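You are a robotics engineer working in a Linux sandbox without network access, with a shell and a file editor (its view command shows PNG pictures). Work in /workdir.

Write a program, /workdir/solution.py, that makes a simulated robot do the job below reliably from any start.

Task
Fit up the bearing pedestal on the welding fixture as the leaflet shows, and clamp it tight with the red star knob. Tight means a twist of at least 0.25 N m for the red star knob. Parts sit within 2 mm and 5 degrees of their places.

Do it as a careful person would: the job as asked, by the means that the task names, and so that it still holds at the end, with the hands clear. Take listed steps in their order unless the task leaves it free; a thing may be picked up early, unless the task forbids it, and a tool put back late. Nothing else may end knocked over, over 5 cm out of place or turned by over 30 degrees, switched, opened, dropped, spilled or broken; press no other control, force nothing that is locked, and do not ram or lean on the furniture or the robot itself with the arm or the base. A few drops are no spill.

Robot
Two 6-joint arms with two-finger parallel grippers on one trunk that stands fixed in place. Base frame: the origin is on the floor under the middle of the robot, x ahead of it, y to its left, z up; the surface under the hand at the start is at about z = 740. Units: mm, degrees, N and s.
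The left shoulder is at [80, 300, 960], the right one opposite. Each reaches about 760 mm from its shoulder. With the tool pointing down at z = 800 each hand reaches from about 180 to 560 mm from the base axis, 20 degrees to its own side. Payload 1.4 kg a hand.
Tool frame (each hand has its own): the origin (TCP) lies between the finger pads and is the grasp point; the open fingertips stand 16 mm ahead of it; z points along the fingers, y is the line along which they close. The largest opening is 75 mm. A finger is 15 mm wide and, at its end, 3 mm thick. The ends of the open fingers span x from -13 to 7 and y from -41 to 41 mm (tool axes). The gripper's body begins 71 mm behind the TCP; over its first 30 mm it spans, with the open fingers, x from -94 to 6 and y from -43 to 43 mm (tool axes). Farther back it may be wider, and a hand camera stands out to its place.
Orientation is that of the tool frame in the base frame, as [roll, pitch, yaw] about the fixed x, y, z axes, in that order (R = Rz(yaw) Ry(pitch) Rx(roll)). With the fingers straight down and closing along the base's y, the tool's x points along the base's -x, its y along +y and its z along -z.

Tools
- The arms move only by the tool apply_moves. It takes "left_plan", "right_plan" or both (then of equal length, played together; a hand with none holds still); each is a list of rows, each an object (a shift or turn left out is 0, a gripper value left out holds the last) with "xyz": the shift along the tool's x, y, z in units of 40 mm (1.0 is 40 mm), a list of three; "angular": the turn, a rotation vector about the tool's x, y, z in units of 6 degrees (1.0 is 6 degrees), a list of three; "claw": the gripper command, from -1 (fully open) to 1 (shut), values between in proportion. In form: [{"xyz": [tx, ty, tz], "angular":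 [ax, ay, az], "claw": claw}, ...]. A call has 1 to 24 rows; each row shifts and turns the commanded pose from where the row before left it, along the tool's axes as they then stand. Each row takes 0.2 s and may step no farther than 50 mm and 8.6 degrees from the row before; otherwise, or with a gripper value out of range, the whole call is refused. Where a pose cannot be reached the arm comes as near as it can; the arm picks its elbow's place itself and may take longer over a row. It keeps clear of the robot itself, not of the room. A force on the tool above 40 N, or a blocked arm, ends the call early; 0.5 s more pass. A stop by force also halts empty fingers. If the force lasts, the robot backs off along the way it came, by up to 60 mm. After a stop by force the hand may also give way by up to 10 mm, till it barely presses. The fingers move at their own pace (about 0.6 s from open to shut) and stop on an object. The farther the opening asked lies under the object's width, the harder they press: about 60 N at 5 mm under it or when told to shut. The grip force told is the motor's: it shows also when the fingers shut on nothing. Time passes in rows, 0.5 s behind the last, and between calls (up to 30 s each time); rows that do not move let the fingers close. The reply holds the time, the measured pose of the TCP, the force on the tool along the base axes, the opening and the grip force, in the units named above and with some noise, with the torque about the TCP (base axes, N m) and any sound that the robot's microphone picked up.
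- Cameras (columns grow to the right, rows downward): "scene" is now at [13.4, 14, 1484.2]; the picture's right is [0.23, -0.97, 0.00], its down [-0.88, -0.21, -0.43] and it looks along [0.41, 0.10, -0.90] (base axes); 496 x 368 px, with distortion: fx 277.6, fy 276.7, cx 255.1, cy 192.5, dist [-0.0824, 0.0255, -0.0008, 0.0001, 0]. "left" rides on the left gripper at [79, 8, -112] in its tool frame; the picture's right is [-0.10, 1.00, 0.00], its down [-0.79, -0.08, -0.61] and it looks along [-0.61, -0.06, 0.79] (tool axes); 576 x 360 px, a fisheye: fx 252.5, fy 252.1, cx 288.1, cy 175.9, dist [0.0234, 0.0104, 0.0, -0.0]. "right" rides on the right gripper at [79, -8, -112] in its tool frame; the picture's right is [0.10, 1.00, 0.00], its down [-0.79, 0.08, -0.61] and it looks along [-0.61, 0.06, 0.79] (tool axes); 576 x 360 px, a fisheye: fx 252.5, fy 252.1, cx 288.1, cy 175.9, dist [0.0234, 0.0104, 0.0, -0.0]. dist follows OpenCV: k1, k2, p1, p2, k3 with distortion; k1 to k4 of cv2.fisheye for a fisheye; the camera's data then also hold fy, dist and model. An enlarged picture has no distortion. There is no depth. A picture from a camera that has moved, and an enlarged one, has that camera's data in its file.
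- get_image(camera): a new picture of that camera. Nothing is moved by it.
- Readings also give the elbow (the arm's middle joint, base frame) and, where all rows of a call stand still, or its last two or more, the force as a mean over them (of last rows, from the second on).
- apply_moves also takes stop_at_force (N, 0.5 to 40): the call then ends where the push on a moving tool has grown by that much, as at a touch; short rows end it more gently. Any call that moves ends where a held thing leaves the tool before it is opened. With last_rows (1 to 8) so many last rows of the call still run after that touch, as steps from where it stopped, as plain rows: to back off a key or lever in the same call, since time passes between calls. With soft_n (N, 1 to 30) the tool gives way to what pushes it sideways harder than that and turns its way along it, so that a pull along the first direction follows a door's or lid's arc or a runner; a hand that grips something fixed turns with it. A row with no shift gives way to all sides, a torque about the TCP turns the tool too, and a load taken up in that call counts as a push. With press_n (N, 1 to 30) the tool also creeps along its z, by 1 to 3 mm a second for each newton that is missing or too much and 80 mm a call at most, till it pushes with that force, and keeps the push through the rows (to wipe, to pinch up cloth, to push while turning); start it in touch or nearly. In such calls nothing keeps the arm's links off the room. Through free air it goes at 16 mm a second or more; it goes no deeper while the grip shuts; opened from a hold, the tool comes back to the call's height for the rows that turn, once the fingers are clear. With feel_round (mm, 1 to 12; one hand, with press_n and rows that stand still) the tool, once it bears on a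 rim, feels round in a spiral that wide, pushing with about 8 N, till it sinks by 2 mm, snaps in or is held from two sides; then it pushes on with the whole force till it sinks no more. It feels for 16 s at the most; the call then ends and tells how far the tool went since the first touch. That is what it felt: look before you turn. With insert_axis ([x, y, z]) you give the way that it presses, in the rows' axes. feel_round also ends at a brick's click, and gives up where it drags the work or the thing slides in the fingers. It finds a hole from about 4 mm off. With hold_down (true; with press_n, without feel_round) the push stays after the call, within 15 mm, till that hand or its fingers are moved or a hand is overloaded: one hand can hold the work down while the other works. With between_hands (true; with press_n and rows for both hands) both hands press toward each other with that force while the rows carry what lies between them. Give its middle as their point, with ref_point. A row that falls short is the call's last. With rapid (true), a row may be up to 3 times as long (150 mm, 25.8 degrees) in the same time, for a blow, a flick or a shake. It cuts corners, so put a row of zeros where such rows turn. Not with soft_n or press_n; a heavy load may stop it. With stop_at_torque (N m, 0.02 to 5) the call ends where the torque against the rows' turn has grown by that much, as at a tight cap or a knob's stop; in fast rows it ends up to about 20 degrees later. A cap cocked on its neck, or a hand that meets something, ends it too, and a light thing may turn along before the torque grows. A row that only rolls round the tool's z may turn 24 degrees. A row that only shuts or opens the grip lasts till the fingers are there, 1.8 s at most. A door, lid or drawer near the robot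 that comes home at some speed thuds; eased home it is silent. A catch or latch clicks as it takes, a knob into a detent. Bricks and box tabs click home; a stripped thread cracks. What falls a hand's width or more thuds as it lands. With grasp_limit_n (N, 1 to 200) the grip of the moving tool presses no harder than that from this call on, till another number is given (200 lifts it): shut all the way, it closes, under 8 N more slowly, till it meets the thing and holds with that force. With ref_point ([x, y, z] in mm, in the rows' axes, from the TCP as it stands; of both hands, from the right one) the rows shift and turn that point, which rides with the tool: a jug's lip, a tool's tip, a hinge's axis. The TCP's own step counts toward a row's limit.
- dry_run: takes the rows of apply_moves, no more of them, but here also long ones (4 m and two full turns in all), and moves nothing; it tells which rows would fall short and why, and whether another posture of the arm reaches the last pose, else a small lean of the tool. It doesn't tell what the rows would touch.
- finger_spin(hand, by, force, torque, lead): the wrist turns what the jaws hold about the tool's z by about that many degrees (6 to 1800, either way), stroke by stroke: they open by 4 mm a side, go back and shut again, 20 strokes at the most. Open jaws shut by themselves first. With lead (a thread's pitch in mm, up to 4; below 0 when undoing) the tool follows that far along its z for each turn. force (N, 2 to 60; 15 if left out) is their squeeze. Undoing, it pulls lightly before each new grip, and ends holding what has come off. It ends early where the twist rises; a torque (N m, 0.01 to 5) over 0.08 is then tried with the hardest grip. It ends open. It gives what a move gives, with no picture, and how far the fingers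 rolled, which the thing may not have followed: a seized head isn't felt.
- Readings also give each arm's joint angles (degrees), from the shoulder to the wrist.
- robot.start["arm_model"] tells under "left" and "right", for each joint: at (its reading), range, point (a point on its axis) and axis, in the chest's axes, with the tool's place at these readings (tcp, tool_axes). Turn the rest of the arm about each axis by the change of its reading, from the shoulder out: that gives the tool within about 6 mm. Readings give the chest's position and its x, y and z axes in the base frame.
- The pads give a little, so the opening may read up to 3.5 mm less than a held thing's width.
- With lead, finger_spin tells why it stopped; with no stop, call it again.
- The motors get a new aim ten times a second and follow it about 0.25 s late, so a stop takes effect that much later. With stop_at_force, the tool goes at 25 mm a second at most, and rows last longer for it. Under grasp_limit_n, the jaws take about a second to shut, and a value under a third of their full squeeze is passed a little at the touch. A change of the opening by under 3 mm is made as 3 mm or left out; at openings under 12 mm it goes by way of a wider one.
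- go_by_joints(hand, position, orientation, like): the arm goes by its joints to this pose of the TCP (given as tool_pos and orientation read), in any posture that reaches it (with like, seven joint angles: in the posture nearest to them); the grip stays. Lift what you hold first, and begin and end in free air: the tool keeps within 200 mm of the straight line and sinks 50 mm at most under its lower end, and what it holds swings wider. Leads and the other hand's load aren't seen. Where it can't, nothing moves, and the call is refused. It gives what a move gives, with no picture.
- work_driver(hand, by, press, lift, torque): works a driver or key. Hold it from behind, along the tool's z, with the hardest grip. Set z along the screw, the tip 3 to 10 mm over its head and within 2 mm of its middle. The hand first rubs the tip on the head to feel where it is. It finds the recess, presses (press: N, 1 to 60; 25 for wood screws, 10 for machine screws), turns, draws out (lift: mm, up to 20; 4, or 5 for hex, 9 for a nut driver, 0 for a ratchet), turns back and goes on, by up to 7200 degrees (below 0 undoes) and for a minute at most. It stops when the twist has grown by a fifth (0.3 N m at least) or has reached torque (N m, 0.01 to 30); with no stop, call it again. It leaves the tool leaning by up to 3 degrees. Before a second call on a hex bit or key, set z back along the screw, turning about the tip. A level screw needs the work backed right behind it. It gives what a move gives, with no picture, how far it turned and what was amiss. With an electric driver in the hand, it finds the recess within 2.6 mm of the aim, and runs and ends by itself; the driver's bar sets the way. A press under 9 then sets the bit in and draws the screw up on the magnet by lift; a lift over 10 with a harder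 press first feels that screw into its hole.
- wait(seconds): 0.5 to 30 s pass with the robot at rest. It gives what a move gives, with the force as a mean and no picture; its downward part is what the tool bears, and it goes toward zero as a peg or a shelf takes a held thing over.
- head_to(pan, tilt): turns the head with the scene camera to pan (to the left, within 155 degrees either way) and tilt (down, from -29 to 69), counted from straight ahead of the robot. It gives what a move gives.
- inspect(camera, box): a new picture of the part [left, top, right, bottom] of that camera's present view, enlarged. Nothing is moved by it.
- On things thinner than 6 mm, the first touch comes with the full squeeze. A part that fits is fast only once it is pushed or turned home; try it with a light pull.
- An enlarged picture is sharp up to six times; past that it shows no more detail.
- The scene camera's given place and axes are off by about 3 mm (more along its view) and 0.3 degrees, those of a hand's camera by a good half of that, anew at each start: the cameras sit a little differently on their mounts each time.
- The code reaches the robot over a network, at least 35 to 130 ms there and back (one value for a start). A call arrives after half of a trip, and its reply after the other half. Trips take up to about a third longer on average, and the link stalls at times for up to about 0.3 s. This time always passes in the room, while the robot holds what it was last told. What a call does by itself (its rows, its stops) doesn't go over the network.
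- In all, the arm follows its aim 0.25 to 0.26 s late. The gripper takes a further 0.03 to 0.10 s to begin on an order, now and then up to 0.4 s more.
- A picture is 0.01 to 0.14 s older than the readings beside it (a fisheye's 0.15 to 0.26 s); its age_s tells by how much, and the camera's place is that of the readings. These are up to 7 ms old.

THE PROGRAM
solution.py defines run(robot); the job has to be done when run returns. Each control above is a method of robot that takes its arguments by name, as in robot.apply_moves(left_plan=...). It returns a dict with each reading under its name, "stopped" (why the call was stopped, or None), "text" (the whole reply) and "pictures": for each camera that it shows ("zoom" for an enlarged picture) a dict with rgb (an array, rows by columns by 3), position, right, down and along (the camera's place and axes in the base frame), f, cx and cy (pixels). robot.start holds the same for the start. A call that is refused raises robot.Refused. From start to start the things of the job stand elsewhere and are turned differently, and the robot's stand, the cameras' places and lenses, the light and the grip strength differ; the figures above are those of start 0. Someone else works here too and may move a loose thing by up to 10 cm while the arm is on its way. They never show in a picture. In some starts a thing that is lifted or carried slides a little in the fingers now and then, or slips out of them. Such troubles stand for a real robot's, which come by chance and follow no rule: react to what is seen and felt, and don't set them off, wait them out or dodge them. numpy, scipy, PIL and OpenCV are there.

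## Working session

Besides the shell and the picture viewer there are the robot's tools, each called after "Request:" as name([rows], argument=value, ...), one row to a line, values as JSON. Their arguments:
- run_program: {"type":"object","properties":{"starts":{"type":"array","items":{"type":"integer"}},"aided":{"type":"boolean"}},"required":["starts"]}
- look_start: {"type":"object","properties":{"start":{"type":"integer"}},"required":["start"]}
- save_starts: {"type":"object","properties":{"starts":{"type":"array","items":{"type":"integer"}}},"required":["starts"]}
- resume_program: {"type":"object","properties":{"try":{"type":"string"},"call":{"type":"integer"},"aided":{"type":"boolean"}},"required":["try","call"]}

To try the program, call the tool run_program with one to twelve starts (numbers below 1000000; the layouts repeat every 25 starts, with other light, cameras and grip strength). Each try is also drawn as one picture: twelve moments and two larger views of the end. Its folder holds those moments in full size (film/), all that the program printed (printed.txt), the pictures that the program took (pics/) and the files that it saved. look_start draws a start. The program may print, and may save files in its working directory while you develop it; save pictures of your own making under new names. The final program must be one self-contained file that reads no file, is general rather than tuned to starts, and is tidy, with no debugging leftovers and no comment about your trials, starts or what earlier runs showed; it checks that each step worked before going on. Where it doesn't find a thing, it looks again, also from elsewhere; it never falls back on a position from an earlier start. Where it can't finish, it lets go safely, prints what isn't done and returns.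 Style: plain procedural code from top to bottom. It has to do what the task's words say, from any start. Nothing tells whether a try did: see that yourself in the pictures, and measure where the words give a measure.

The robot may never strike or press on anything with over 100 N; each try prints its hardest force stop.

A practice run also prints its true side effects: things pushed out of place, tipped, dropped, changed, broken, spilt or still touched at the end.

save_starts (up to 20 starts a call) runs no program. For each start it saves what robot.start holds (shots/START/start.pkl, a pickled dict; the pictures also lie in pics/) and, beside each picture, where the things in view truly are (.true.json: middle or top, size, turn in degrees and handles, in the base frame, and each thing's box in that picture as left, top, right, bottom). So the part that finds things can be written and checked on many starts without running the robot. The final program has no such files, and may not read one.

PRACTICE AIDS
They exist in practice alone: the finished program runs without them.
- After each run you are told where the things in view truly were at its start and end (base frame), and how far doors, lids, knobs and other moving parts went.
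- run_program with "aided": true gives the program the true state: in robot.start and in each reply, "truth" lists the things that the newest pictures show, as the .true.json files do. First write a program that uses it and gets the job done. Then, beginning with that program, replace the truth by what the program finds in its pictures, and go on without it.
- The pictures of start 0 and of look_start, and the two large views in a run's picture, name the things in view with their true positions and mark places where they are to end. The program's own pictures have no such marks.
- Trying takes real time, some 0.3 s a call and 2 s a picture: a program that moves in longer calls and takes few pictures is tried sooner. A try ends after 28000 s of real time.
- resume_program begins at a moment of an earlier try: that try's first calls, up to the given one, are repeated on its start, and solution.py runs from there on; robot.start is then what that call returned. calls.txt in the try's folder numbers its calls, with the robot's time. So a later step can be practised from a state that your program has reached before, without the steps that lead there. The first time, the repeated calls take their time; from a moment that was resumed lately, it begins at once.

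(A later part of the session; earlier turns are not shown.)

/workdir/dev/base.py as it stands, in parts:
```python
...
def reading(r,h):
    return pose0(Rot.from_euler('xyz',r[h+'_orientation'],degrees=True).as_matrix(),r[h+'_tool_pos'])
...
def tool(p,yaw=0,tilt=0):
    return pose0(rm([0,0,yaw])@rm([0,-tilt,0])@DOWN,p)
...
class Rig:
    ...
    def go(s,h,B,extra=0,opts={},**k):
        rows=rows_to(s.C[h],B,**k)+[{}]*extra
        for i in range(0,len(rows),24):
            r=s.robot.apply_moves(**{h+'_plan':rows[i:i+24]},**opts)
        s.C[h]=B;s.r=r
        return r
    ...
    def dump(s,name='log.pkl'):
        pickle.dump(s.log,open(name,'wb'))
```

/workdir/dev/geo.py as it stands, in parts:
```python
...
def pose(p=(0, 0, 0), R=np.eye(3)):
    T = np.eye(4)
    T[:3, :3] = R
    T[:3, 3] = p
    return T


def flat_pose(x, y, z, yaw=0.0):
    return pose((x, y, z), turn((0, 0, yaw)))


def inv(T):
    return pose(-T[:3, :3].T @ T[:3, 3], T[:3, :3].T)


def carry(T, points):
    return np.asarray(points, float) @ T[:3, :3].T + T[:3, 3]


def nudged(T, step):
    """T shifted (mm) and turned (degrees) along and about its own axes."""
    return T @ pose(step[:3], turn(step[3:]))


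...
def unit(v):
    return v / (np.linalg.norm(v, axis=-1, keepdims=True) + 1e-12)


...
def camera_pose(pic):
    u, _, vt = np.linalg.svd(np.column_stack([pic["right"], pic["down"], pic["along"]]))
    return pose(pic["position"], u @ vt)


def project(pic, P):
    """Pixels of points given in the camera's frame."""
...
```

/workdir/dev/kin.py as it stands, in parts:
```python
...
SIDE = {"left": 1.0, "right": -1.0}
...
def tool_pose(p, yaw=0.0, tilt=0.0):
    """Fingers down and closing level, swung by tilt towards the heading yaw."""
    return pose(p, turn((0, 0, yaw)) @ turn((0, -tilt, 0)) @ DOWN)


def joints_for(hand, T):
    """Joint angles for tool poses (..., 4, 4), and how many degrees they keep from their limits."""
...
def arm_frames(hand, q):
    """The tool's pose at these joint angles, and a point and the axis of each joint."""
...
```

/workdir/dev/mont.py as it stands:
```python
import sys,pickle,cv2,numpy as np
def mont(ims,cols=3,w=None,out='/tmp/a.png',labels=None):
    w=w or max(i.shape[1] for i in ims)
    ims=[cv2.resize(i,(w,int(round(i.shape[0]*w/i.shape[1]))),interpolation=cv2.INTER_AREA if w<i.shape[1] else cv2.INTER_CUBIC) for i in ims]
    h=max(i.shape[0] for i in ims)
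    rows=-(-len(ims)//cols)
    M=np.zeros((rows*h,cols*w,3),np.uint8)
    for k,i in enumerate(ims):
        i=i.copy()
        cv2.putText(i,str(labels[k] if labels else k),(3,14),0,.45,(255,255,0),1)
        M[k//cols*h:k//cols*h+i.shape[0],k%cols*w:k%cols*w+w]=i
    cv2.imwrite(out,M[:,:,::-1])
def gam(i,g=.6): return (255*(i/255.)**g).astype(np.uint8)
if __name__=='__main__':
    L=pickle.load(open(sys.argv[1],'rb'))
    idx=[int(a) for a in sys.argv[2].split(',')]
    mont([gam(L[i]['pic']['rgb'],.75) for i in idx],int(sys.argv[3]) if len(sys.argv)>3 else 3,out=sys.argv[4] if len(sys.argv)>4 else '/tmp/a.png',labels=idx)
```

View /tmp/b.png

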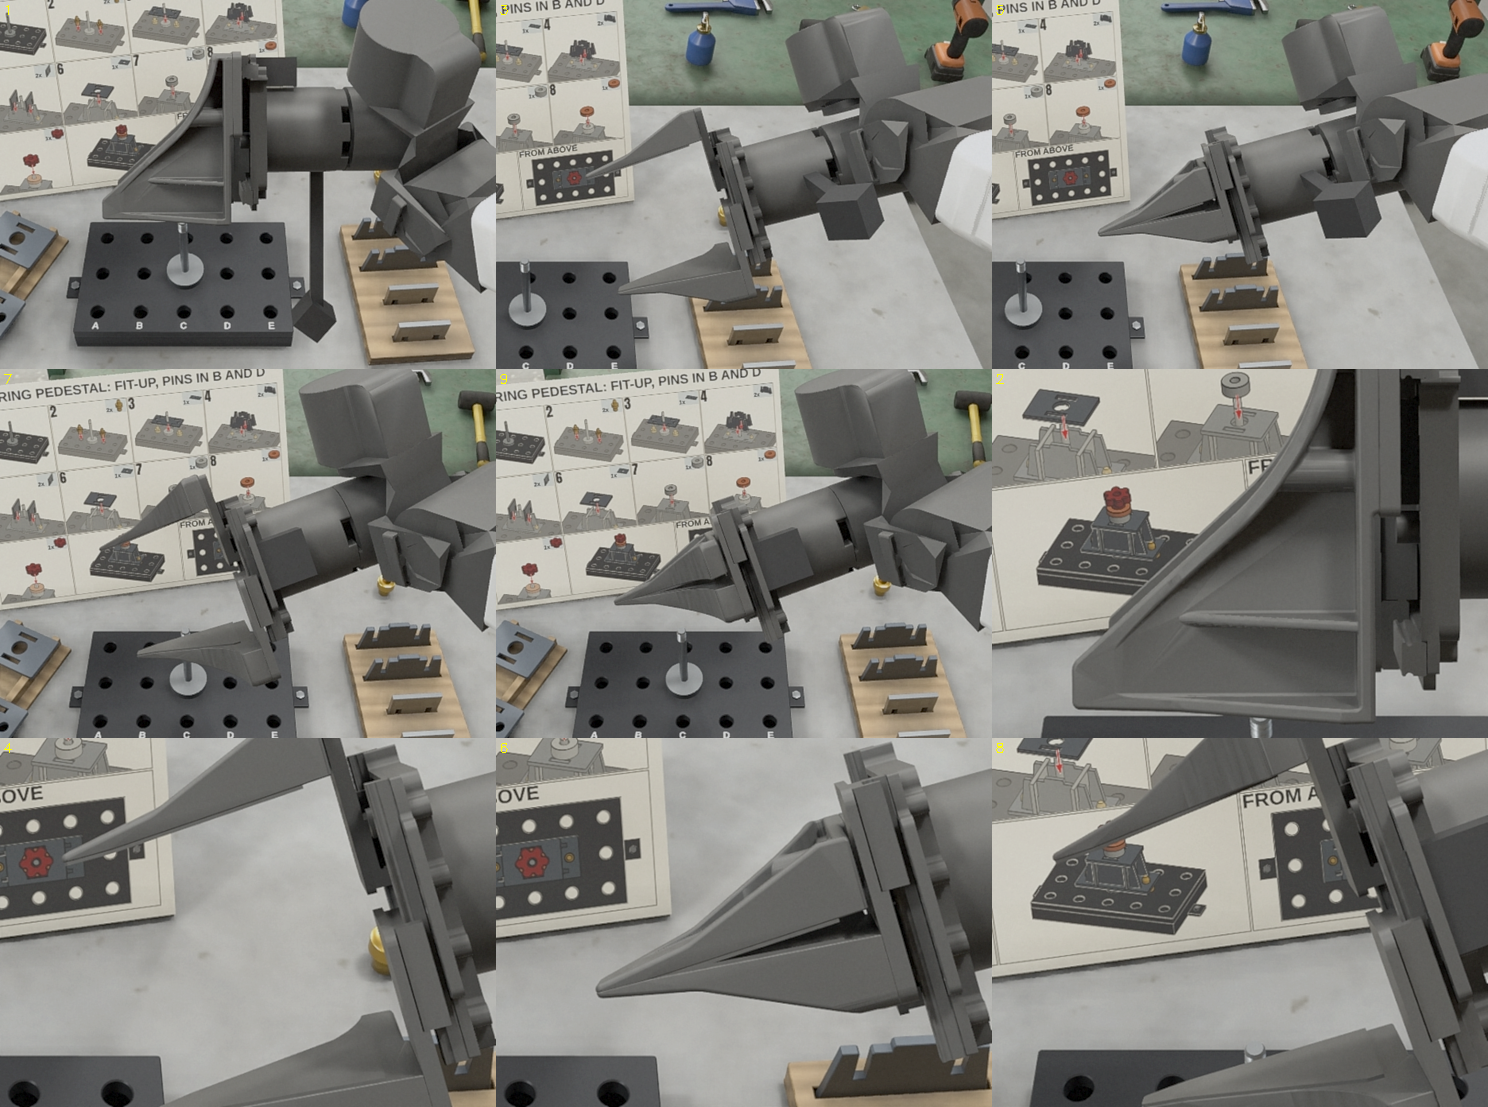

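```bash
cd /workdir; cat > /tmp/t.py <<'EOF'
exec(open('/workdir/dev/meas.py').read());exec(open('/workdir/dev/kin.py').read())
L=pickle.load(open('runs/008_start0/log.pkl','rb'))
def true(T):
    h='right';q=joints_for(h,T)[0]+[-.5,.8,-.3,-2.6,-2.75,-2.27]
    B=pose((60,-300,960));return nudged(nudged(B,np.array([-14,.8,-2,-.55,-.8,-.5]))@inv(B)@arm_frames(h,q)[0],np.array([0,0,-3,0,0,-1.75]))
def rect(i,ax,val,lo,hi,zlo,zhi,s):
    l=L[i];p=l['pic'];S=inv(camera_pose(p))@true(reading(l['r'],'right'))
    Z,U=np.meshgrid(np.arange(zlo,zhi,1/s),np.arange(lo,hi,1/s))
    P=np.stack([U,0*U+val,Z] if ax==1 else [0*U+val,U,Z],-1)
    im=cv2.remap(gam(p['rgb'],.6),project(p,carry(S,P)).astype(np.float32),None,cv2.INTER_CUBIC)
    st=10 if s>3 else 20;ov=im.copy()
    for z in range(-300,40,st):
        cv2.line(ov,(int((z-zlo)*s),0),(int((z-zlo)*s),2000),(0,255,0),1);cv2.putText(im,str(z),(int((z-zlo)*s),im.shape[0]-4),0,.35,(255,0,0));cv2.putText(ov,str(z),(int((z-zlo)*s),im.shape[0]-4),0,.35,(255,0,0))
    for u in range(-200,200,st):
        cv2.line(ov,(0,int((u-lo)*s)),(2000,int((u-lo)*s)),(0,255,0),1);cv2.putText(im,str(u),(0,int((u-lo)*s)),0,.35,(255,0,0));cv2.putText(ov,str(u),(0,int((u-lo)*s)),0,.35,(255,0,0))
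    return cv2.addWeighted(im,.7,ov,.3,0)
ims=[rect(2,1,-42,-75,25,-90,30,6),rect(6,0,5,-50,50,-90,30,6),rect(1,1,0,-130,110,-240,48,2.5),rect(3,0,-20,-120,120,-240,48,2.5)]
mont(ims,2)
EOF
python3 /tmp/t.py
```

```text
(no output)
```

View /tmp/a.png

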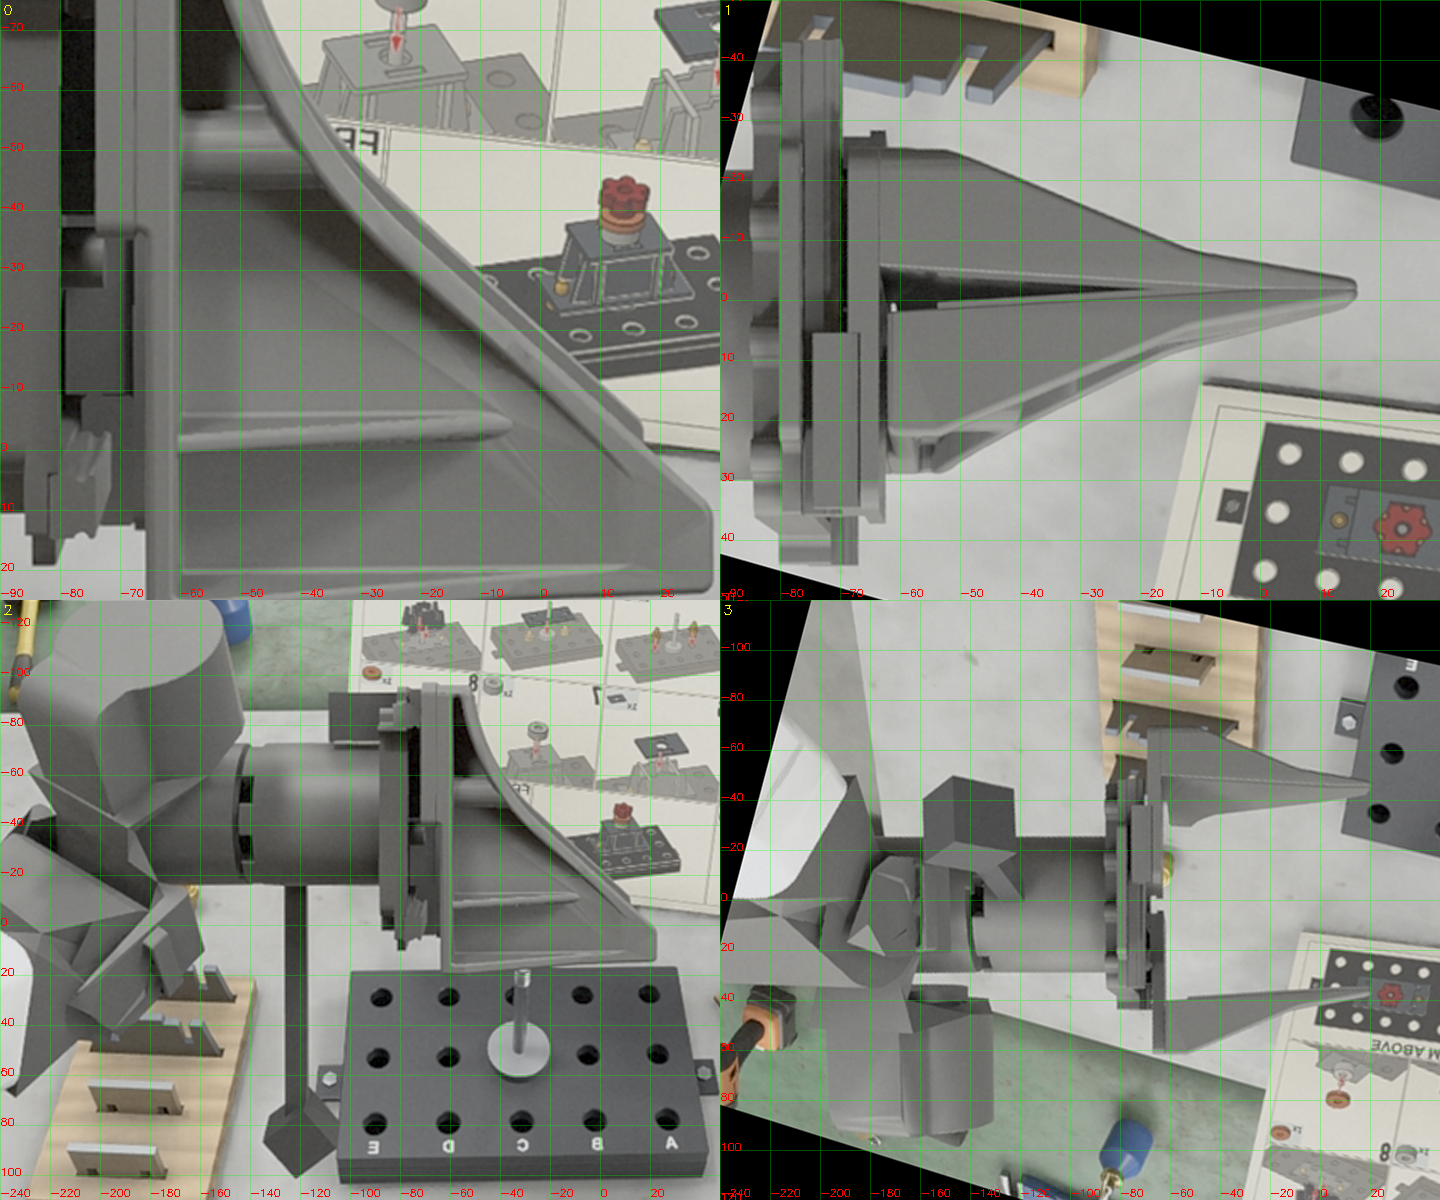

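```bash
cd /workdir; sed -i 's/^ims=.*/ims=[rect(2,1,42,-75,25,-90,30,6),rect(4,0,5,-70,30,-90,30,6)]/' /tmp/t.py; python3 /tmp/t.py
```

```text
(no output)
```

View /tmp/a.png

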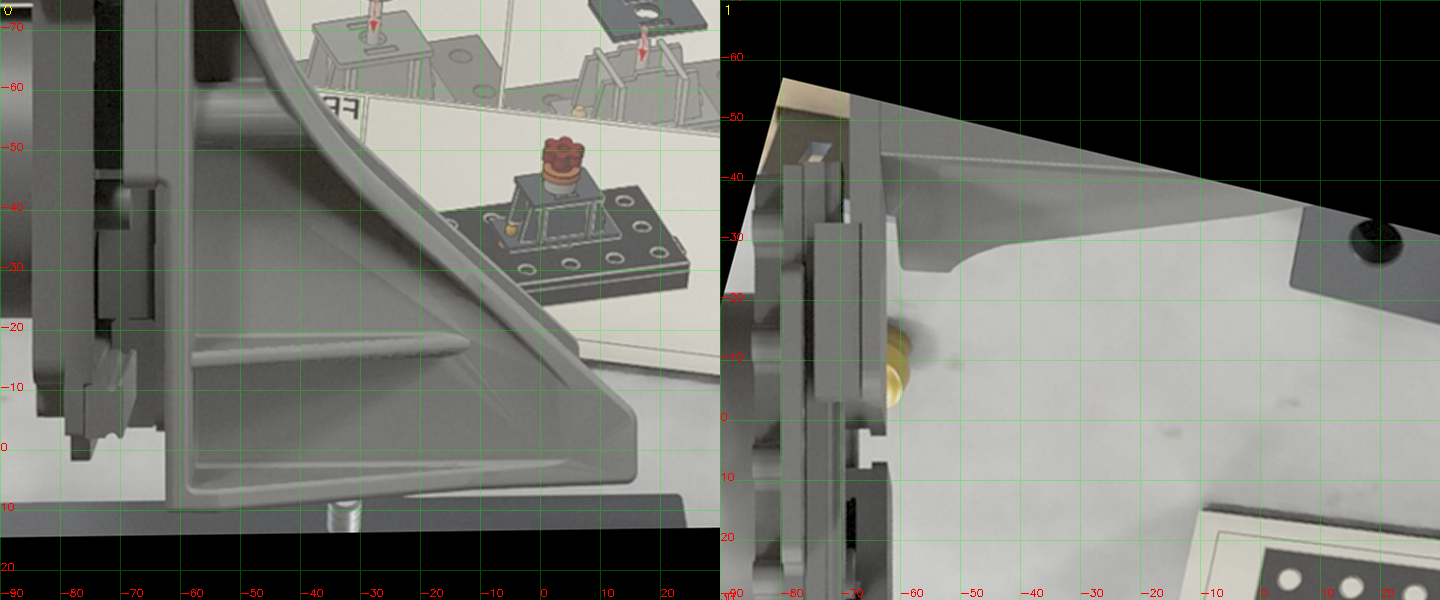

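```bash
cd /workdir
cat > dev/layouts.py <<'EOF'
import json,glob
def layout(i):
    T={}
    for c in ('scene','left','right'):
        for t in json.load(open(f'/workdir/shots/{i}/pics/000_{c}.true.json'))['things']:
            T[(t['name'],tuple(t['centre']))]=t
    out={}
    for (n,c),t in T.items(): out.setdefault(n,[]).append(flat_pose(c[0],c[1],t['foot_top_z'][0],t['yaw']))
    tip=out['tip holder'][0]
    out['fixture']=[flat_pose(tip[0,3]+90,tip[1,3]-450,775.5,-90)]
    for n in('side plate','cross web'): out[n].sort(key=lambda T:T[0,3])
    return out
EOF
cat > /tmp/t.py <<'EOF'
exec(open('/workdir/dev/meas.py').read());exec(open('/workdir/dev/kin.py').read());exec(open('/workdir/dev/layouts.py').read())
tilts=np.arange(-30,61,5)
def ok(h,W,G,lifts): return min(joints_for(h,pose((0,0,z))@W@G)[1] for z in lifts)>2
def rng(v): return '-' if not len(v) else f'{min(v)}..{max(v)}'
for i in range(20):
    Lo=layout(i);F=Lo['fixture'][0];s=f'{i} F{F[:2,3].astype(int).tolist()}'
    for name,k,gz,place,lift in(('foot plate',0,14,flat_pose(0,0,10),105),('top plate',0,14,flat_pose(0,0,64),50),('side plate',0,56,flat_pose(0,-18,10.5),30),('side plate',1,56,flat_pose(0,18,10.5),30),('cross web',1,50,flat_pose(27,0,16,90),50)):
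        W=Lo[name][min(k,len(Lo[name])-1)];s+=f' | {name[:4]}'
        best=[]
        for h in('left','right'):
            pk=[];both=[];pl=[]
            for t in tilts:
                a=any(ok(h,W,tool_pose((0,0,gz),y,t),(0,25)) for y in(0,180));b=any(ok(h,F@place,tool_pose((0,0,gz),y,t),(0,lift)) for y in(0,180))
                if a:pk.append(t)
                if b:pl.append(t)
                if a and b:both.append(t)
            best.append((h[0].upper(),pk,pl,both))
        if any(b[3] for b in best): s+=' '+' '.join(f'{b[0]}{rng(b[3])}' for b in best if b[3])
        else: s+=' NO('+' '.join(f'{b[0]}:{rng(b[1])}/{rng(b[2])}' for b in best)+')'
    print(s)
EOF
python3 /tmp/t.py
```

```text
0 F[470, 40] | foot L-30..60 R60..60 | top  L-30..60 | side L60..60 R20..60 | side R30..60 | cros L50..60 R20..60
1 F[470, -10] | foot L20..60 R45..60 | top  L20..60 | side R5..55 | side NO(L:-/20..60 R:-/-30..60) | cros R10..60
2 F[520, -10] | foot L-30..60 | top  L-30..60 | side R-30..60 | side NO(L:-/-30..60 R:-/-30..60) | cros R20..60
3 F[470, -10] | foot L20..60 R60..60 | top  L20..60 | side R5..60 | side R-30..60 | cros R10..60
4 F[470, -60] | foot L30..60 R60..60 | top  L30..60 | side R-30..60 | side R-30..60 | cros R5..60
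5 F[470, -260] | foot R-10..60 | top  R10..60 | side R-30..60 | side R-30..60 | cros R-5..60
6 F[570, -60] | foot NO(L:-30..60/- R:-/55..60) | top  NO(L:55..60/- R:-/55..60) | side R-20..40 | side NO(L:-/- R:-/60..60) | cros R25..60
7 F[520, -10] | foot L-30..55 | top  NO(L:-/-30..60 R:-/-30..60) | side R-30..60 | side R-30..60 | cros R20..60
8 F[520, 40] | foot L-30..60 R50..60 | top  L-30..60 | side NO(L:-/-30..60 R:-/35..60) | side NO(L:-/-30..60 R:-/45..60) | cros R30..60
9 F[520, -110] | foot L55..60 | top  NO(L:-/55..60 R:-/-30..60) | side R-30..60 | side R-30..60 | cros R10..60
10 F[520, -60] | foot L45..55 R45..60 | top  L45..60 R60..60 | side R-30..60 | side NO(L:-/50..60 R:-/-30..60) | cros R15..60
11 F[470, -110] | foot L40..55 R20..60 | top  L40..40 R30..60 | side R-30..60 | side R-30..60 | cros R0..60
12 F[470, -260] | foot R-30..60 | top  R-30..60 | side R5..60 | side R15..60 | cros R0..60
13 F[470, 40] | foot L-30..50 R60..60 | top  L-30..55 | side R20..60 | side R30..60 | cros R20..60
14 F[470, -10] | foot L20..60 | top  L20..60 | side R5..50 | side NO(L:-/20..60 R:-/-30..60) | cros L60..60 R10..55
15 F[520, -60] | foot L45..60 R55..60 | top  L45..60 R60..60 | side R-30..55 | side R-25..40 | cros R15..55
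16 F[470, -60] | foot L30..60 R35..60 | top  L30..60 R60..60 | side R-30..55 | side NO(L:-/30..60 R:-/-30..60) | cros R5..60
17 F[520, -110] | foot L55..60 | top  L55..60 | side NO(L:-/45..60 R:-/-30..60) | side NO(L:-/55..60 R:-/-30..60) | cros R10..50
18 F[470, -110] | foot L40..60 R45..60 | top  L40..60 | side R-30..60 | side R-30..60 | cros R0..60
19 F[470, -110] | foot L40..60 R-30..60 | top  L40..60 | side R-30..60 | side R-30..60 | cros R0..60
```

```bash
cd /workdir
ls -l --time-style=full-iso runs/006_start*/printed.txt
cat > /tmp/exp.py <<'EOF'
def run(robot):
    g=Rig(robot)
    def view(h,p,w,tilt=48,back=70,z=782):
        b=np.array([60,300*SIDE[h]]);d=unit(np.array(p[:2])-b);yaw=np.degrees(np.arctan2(d[1],d[0]))
        for T in(tool(np.r_[p[:2]-d*back,900],yaw,30),tool(np.r_[p[:2]-d*back,z],yaw,tilt),tool(np.r_[p[:2]-d*25,830],yaw,5),tool(np.r_[p[:2]-d*25,900],yaw,20)):
            print(joints_for(h,T));g.go(h,T,extra=1)
            if T[2,3]<850:
                pic=g.pic(h);u=project(pic,carry(inv(camera_pose(pic)),p))
                g.pic(h,[u[0]-w,u[1]-w*.6,u[0]+w,u[1]+w*.6])
    view('left',np.array([415,123,753.]),60)
    view('left',np.array([366,27,751.]),55)
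    g.go('left',tool([400,300,930],0,10))
    view('right',np.array([412,-192,745.]),60)
    g.go('right',tool([400,-400,930],0,10))
    b=np.array([468,48,762.]);g.go('left',tool([420,75,900],-30,40));g.go('left',tool([420,75,810],-30,45),extra=1)
    pic=g.pic('left');u=project(pic,carry(inv(camera_pose(pic)),b));g.pic('left',[u[0]-50,u[1]-30,u[0]+50,u[1]+30])
    g.go('left',tool([420,75,900],-30,40));g.go('left',tool([400,300,930],0,10))
    g.go('left',tool([500,280,820],-35,40),extra=1);g.pic('left',[170,60,410,220])
    g.dump()
EOF
cat dev/base.py dev/geo.py dev/kin.py /tmp/exp.py > solution.py
```

```text
-rw-r--r-- 1 agent agent 100 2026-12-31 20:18:12.955376004 +0000 runs/006_start0/printed.txt
-rw-r--r-- 1 agent agent 101 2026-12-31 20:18:15.150915244 +0000 runs/006_start25/printed.txt
-rw-r--r-- 1 agent agent 101 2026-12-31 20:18:23.570501686 +0000 runs/006_start50/printed.txt
```

Request:
run_program(starts=[6])

```text
start 6: the program ran to its end; ended at 38 s after 34 calls; force stops 0; side effects: none; picture: runs/009_start6/film.png
truly, at the start (base frame, mm): locating pin middle [468.0, 48.0, 762.0], turned 55.0 degrees; locating pin middle [487.0, -398.0, 762.0], turned -125.0 degrees; foot plate middle [562.0, 246.0, 763.0], turned -127.0 degrees; top plate middle [639.0, 188.0, 763.0], turned -127.0 degrees; side plate middle [573.0, -295.0, 774.0], turned -87.0 degrees; cross web middle [481.0, -300.0, 769.0], turned -87.0 degrees; side plate middle [618.0, -293.0, 774.0], turned -87.0 degrees; cross web middle [527.0, -298.0, 769.0], turned -87.0 degrees; turned boss middle [366.0, 27.0, 751.0], turned 106.0 degrees; copper clamp pad middle [412.0, -192.0, 745.0], turned -76.0 degrees; red star knob middle [415.0, 123.0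, 753.0], turned -89.0 degrees; pin holder middle [415.0, -305.0, 751.0], turned -90.0 degrees; new tip middle [480.0, 390.0, 767.0], turned -90.0 degrees; tip holder middle [480.0, 390.0, 747.0], turned -90.0 degrees; plate holder middle [550.0, -297.0, 749.0], turned -87.0 degrees; gas nozzle middle [480.0, 540.0, 856.0], turned -90.0 degrees
truly, at the end (base frame, mm): locating pin middle [468.0, 48.0, 762.0], turned 55.0 degrees; locating pin middle [487.0, -398.0, 762.0], turned -125.0 degrees; foot plate middle [562.0, 246.0, 763.0], turned -127.0 degrees; top plate middle [639.0, 188.0, 763.0], turned -127.0 degrees; side plate middle [573.0, -295.0, 774.0], turned -87.0 degrees; cross web middle [481.0, -300.0, 769.0], turned -87.0 degrees; side plate middle [618.0, -293.0, 774.0], turned -87.0 degrees; cross web middle [527.0, -298.0, 769.0], turned -87.0 degrees; turned boss middle [366.0, 27.0, 751.0], turned 106.0 degrees; copper clamp pad middle [412.0, -192.0, 745.0], turned -76.0 degrees; red star knob middle [415.0, 123.0, 753.0], turned -89.0 degrees; new tip middle [480.0, 390.0, 767.0], turned -90.0 degrees; tip holder middle [480.0, 390.0, 747.0], turned -90.0 degrees; plate rest middle [600.0, 217.0, 750.0], turned -127.0 degrees; scrap tray middle [640.0, 400.0, 754.0], turned -90.0 degrees; pin holder middle [415.0, -305.0, 751.0], turned -90.0 degrees
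(array([ 26.5 ,  -2.14, 127.61,  24.53,  90.  ,   0.  ]), np.float64(47.39434985756394))
(array([ 26.5 ,  16.14, 158.18, -42.31,  90.  ,   0.  ]), np.float64(16.821119689163254))
(array([26.5 , 33.54, 95.15, 46.3 , 90.  ,  0.  ]), np.float64(41.69720214164532))
(array([ 26.5 ,  15.25, 105.43,  39.32,  90.  ,   0.  ]), np.float64(48.677027460413186))
(array([ 41.74,   0.78, 124.72,  24.49,  90.  ,   0.  ]), np.float64(50.27806219804714))
(array([ 41.74,  17.8 , 155.05, -40.84,  90.  ,  -0.  ]), np.float64(19.95374644065825))
(array([41.74, 36.25, 90.68, 48.08, 90.  ,  0.  ]), np.float64(39.92389215707648))
(array([ 41.74,  18.04, 101.77,  40.19,  90.  ,   0.  ]), np.float64(47.80501167607518))
(array([ 17.06,  -8.59, 133.38,  25.21,  90.  ,  -0.  ]), np.float64(41.62234685304065))
(array([ 17.06,  12.57, 164.75, -45.32,  90.  ,  -0.  ]), np.float64(10.253777962474544))
(array([ 17.06,  28.  , 104.02,  42.98,  90.  ,   0.  ]), np.float64(45.0171473212098))
(array([ 17.06,   9.33, 112.73,  37.94,  90.  ,   0.  ]), np.float64(50.06046930642329))
```

```bash
cd /workdir; python3 dev/mont.py runs/009_start6/log.pkl 1,3,5,7,9,11,13,14 4 /tmp/b.png; python3 -c "
import cv2;i=cv2.imread('/tmp/b.png');cv2.imwrite('/tmp/b.png',cv2.resize(i,None,fx=.7,fy=.7,interpolation=cv2.INTER_AREA))"
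```

```text
(no output)
```

View /tmp/b.png

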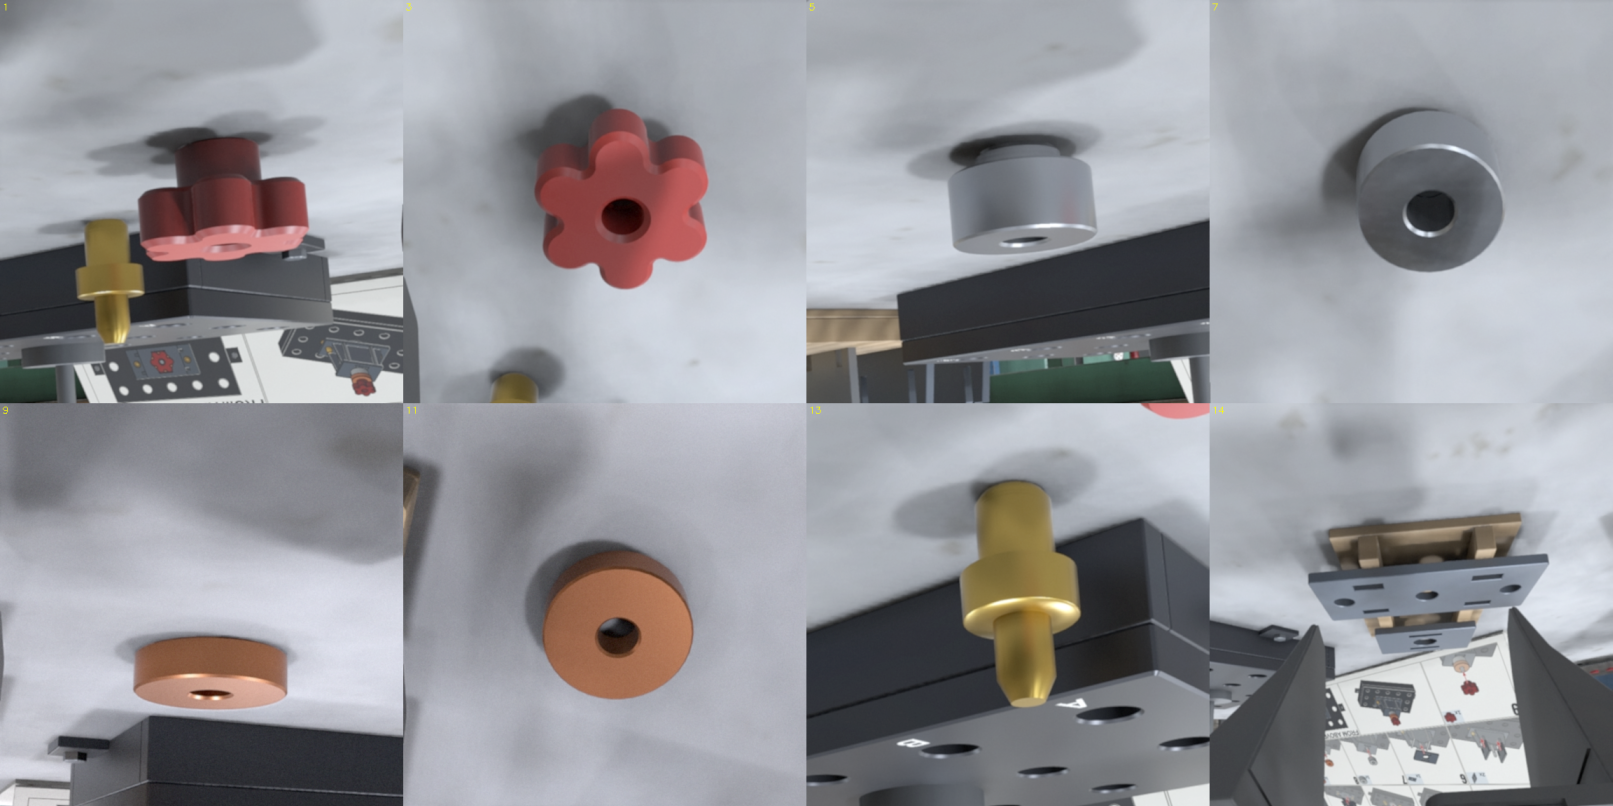

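```bash
cd /workdir; ls; wc dev/*.py
```

```text
dev
pics
runs
shots
solution.py
start0
   39   110  1871 dev/base.py
  260  1754 12153 dev/edge.py
   87   354  2406 dev/geo.py
   49   380  2612 dev/kin.py
   12    32   521 dev/layouts.py
   41   113  2262 dev/meas.py
   17   184  1327 dev/models.py
   17    66   945 dev/mont.py
  522  2993 24097 total
```

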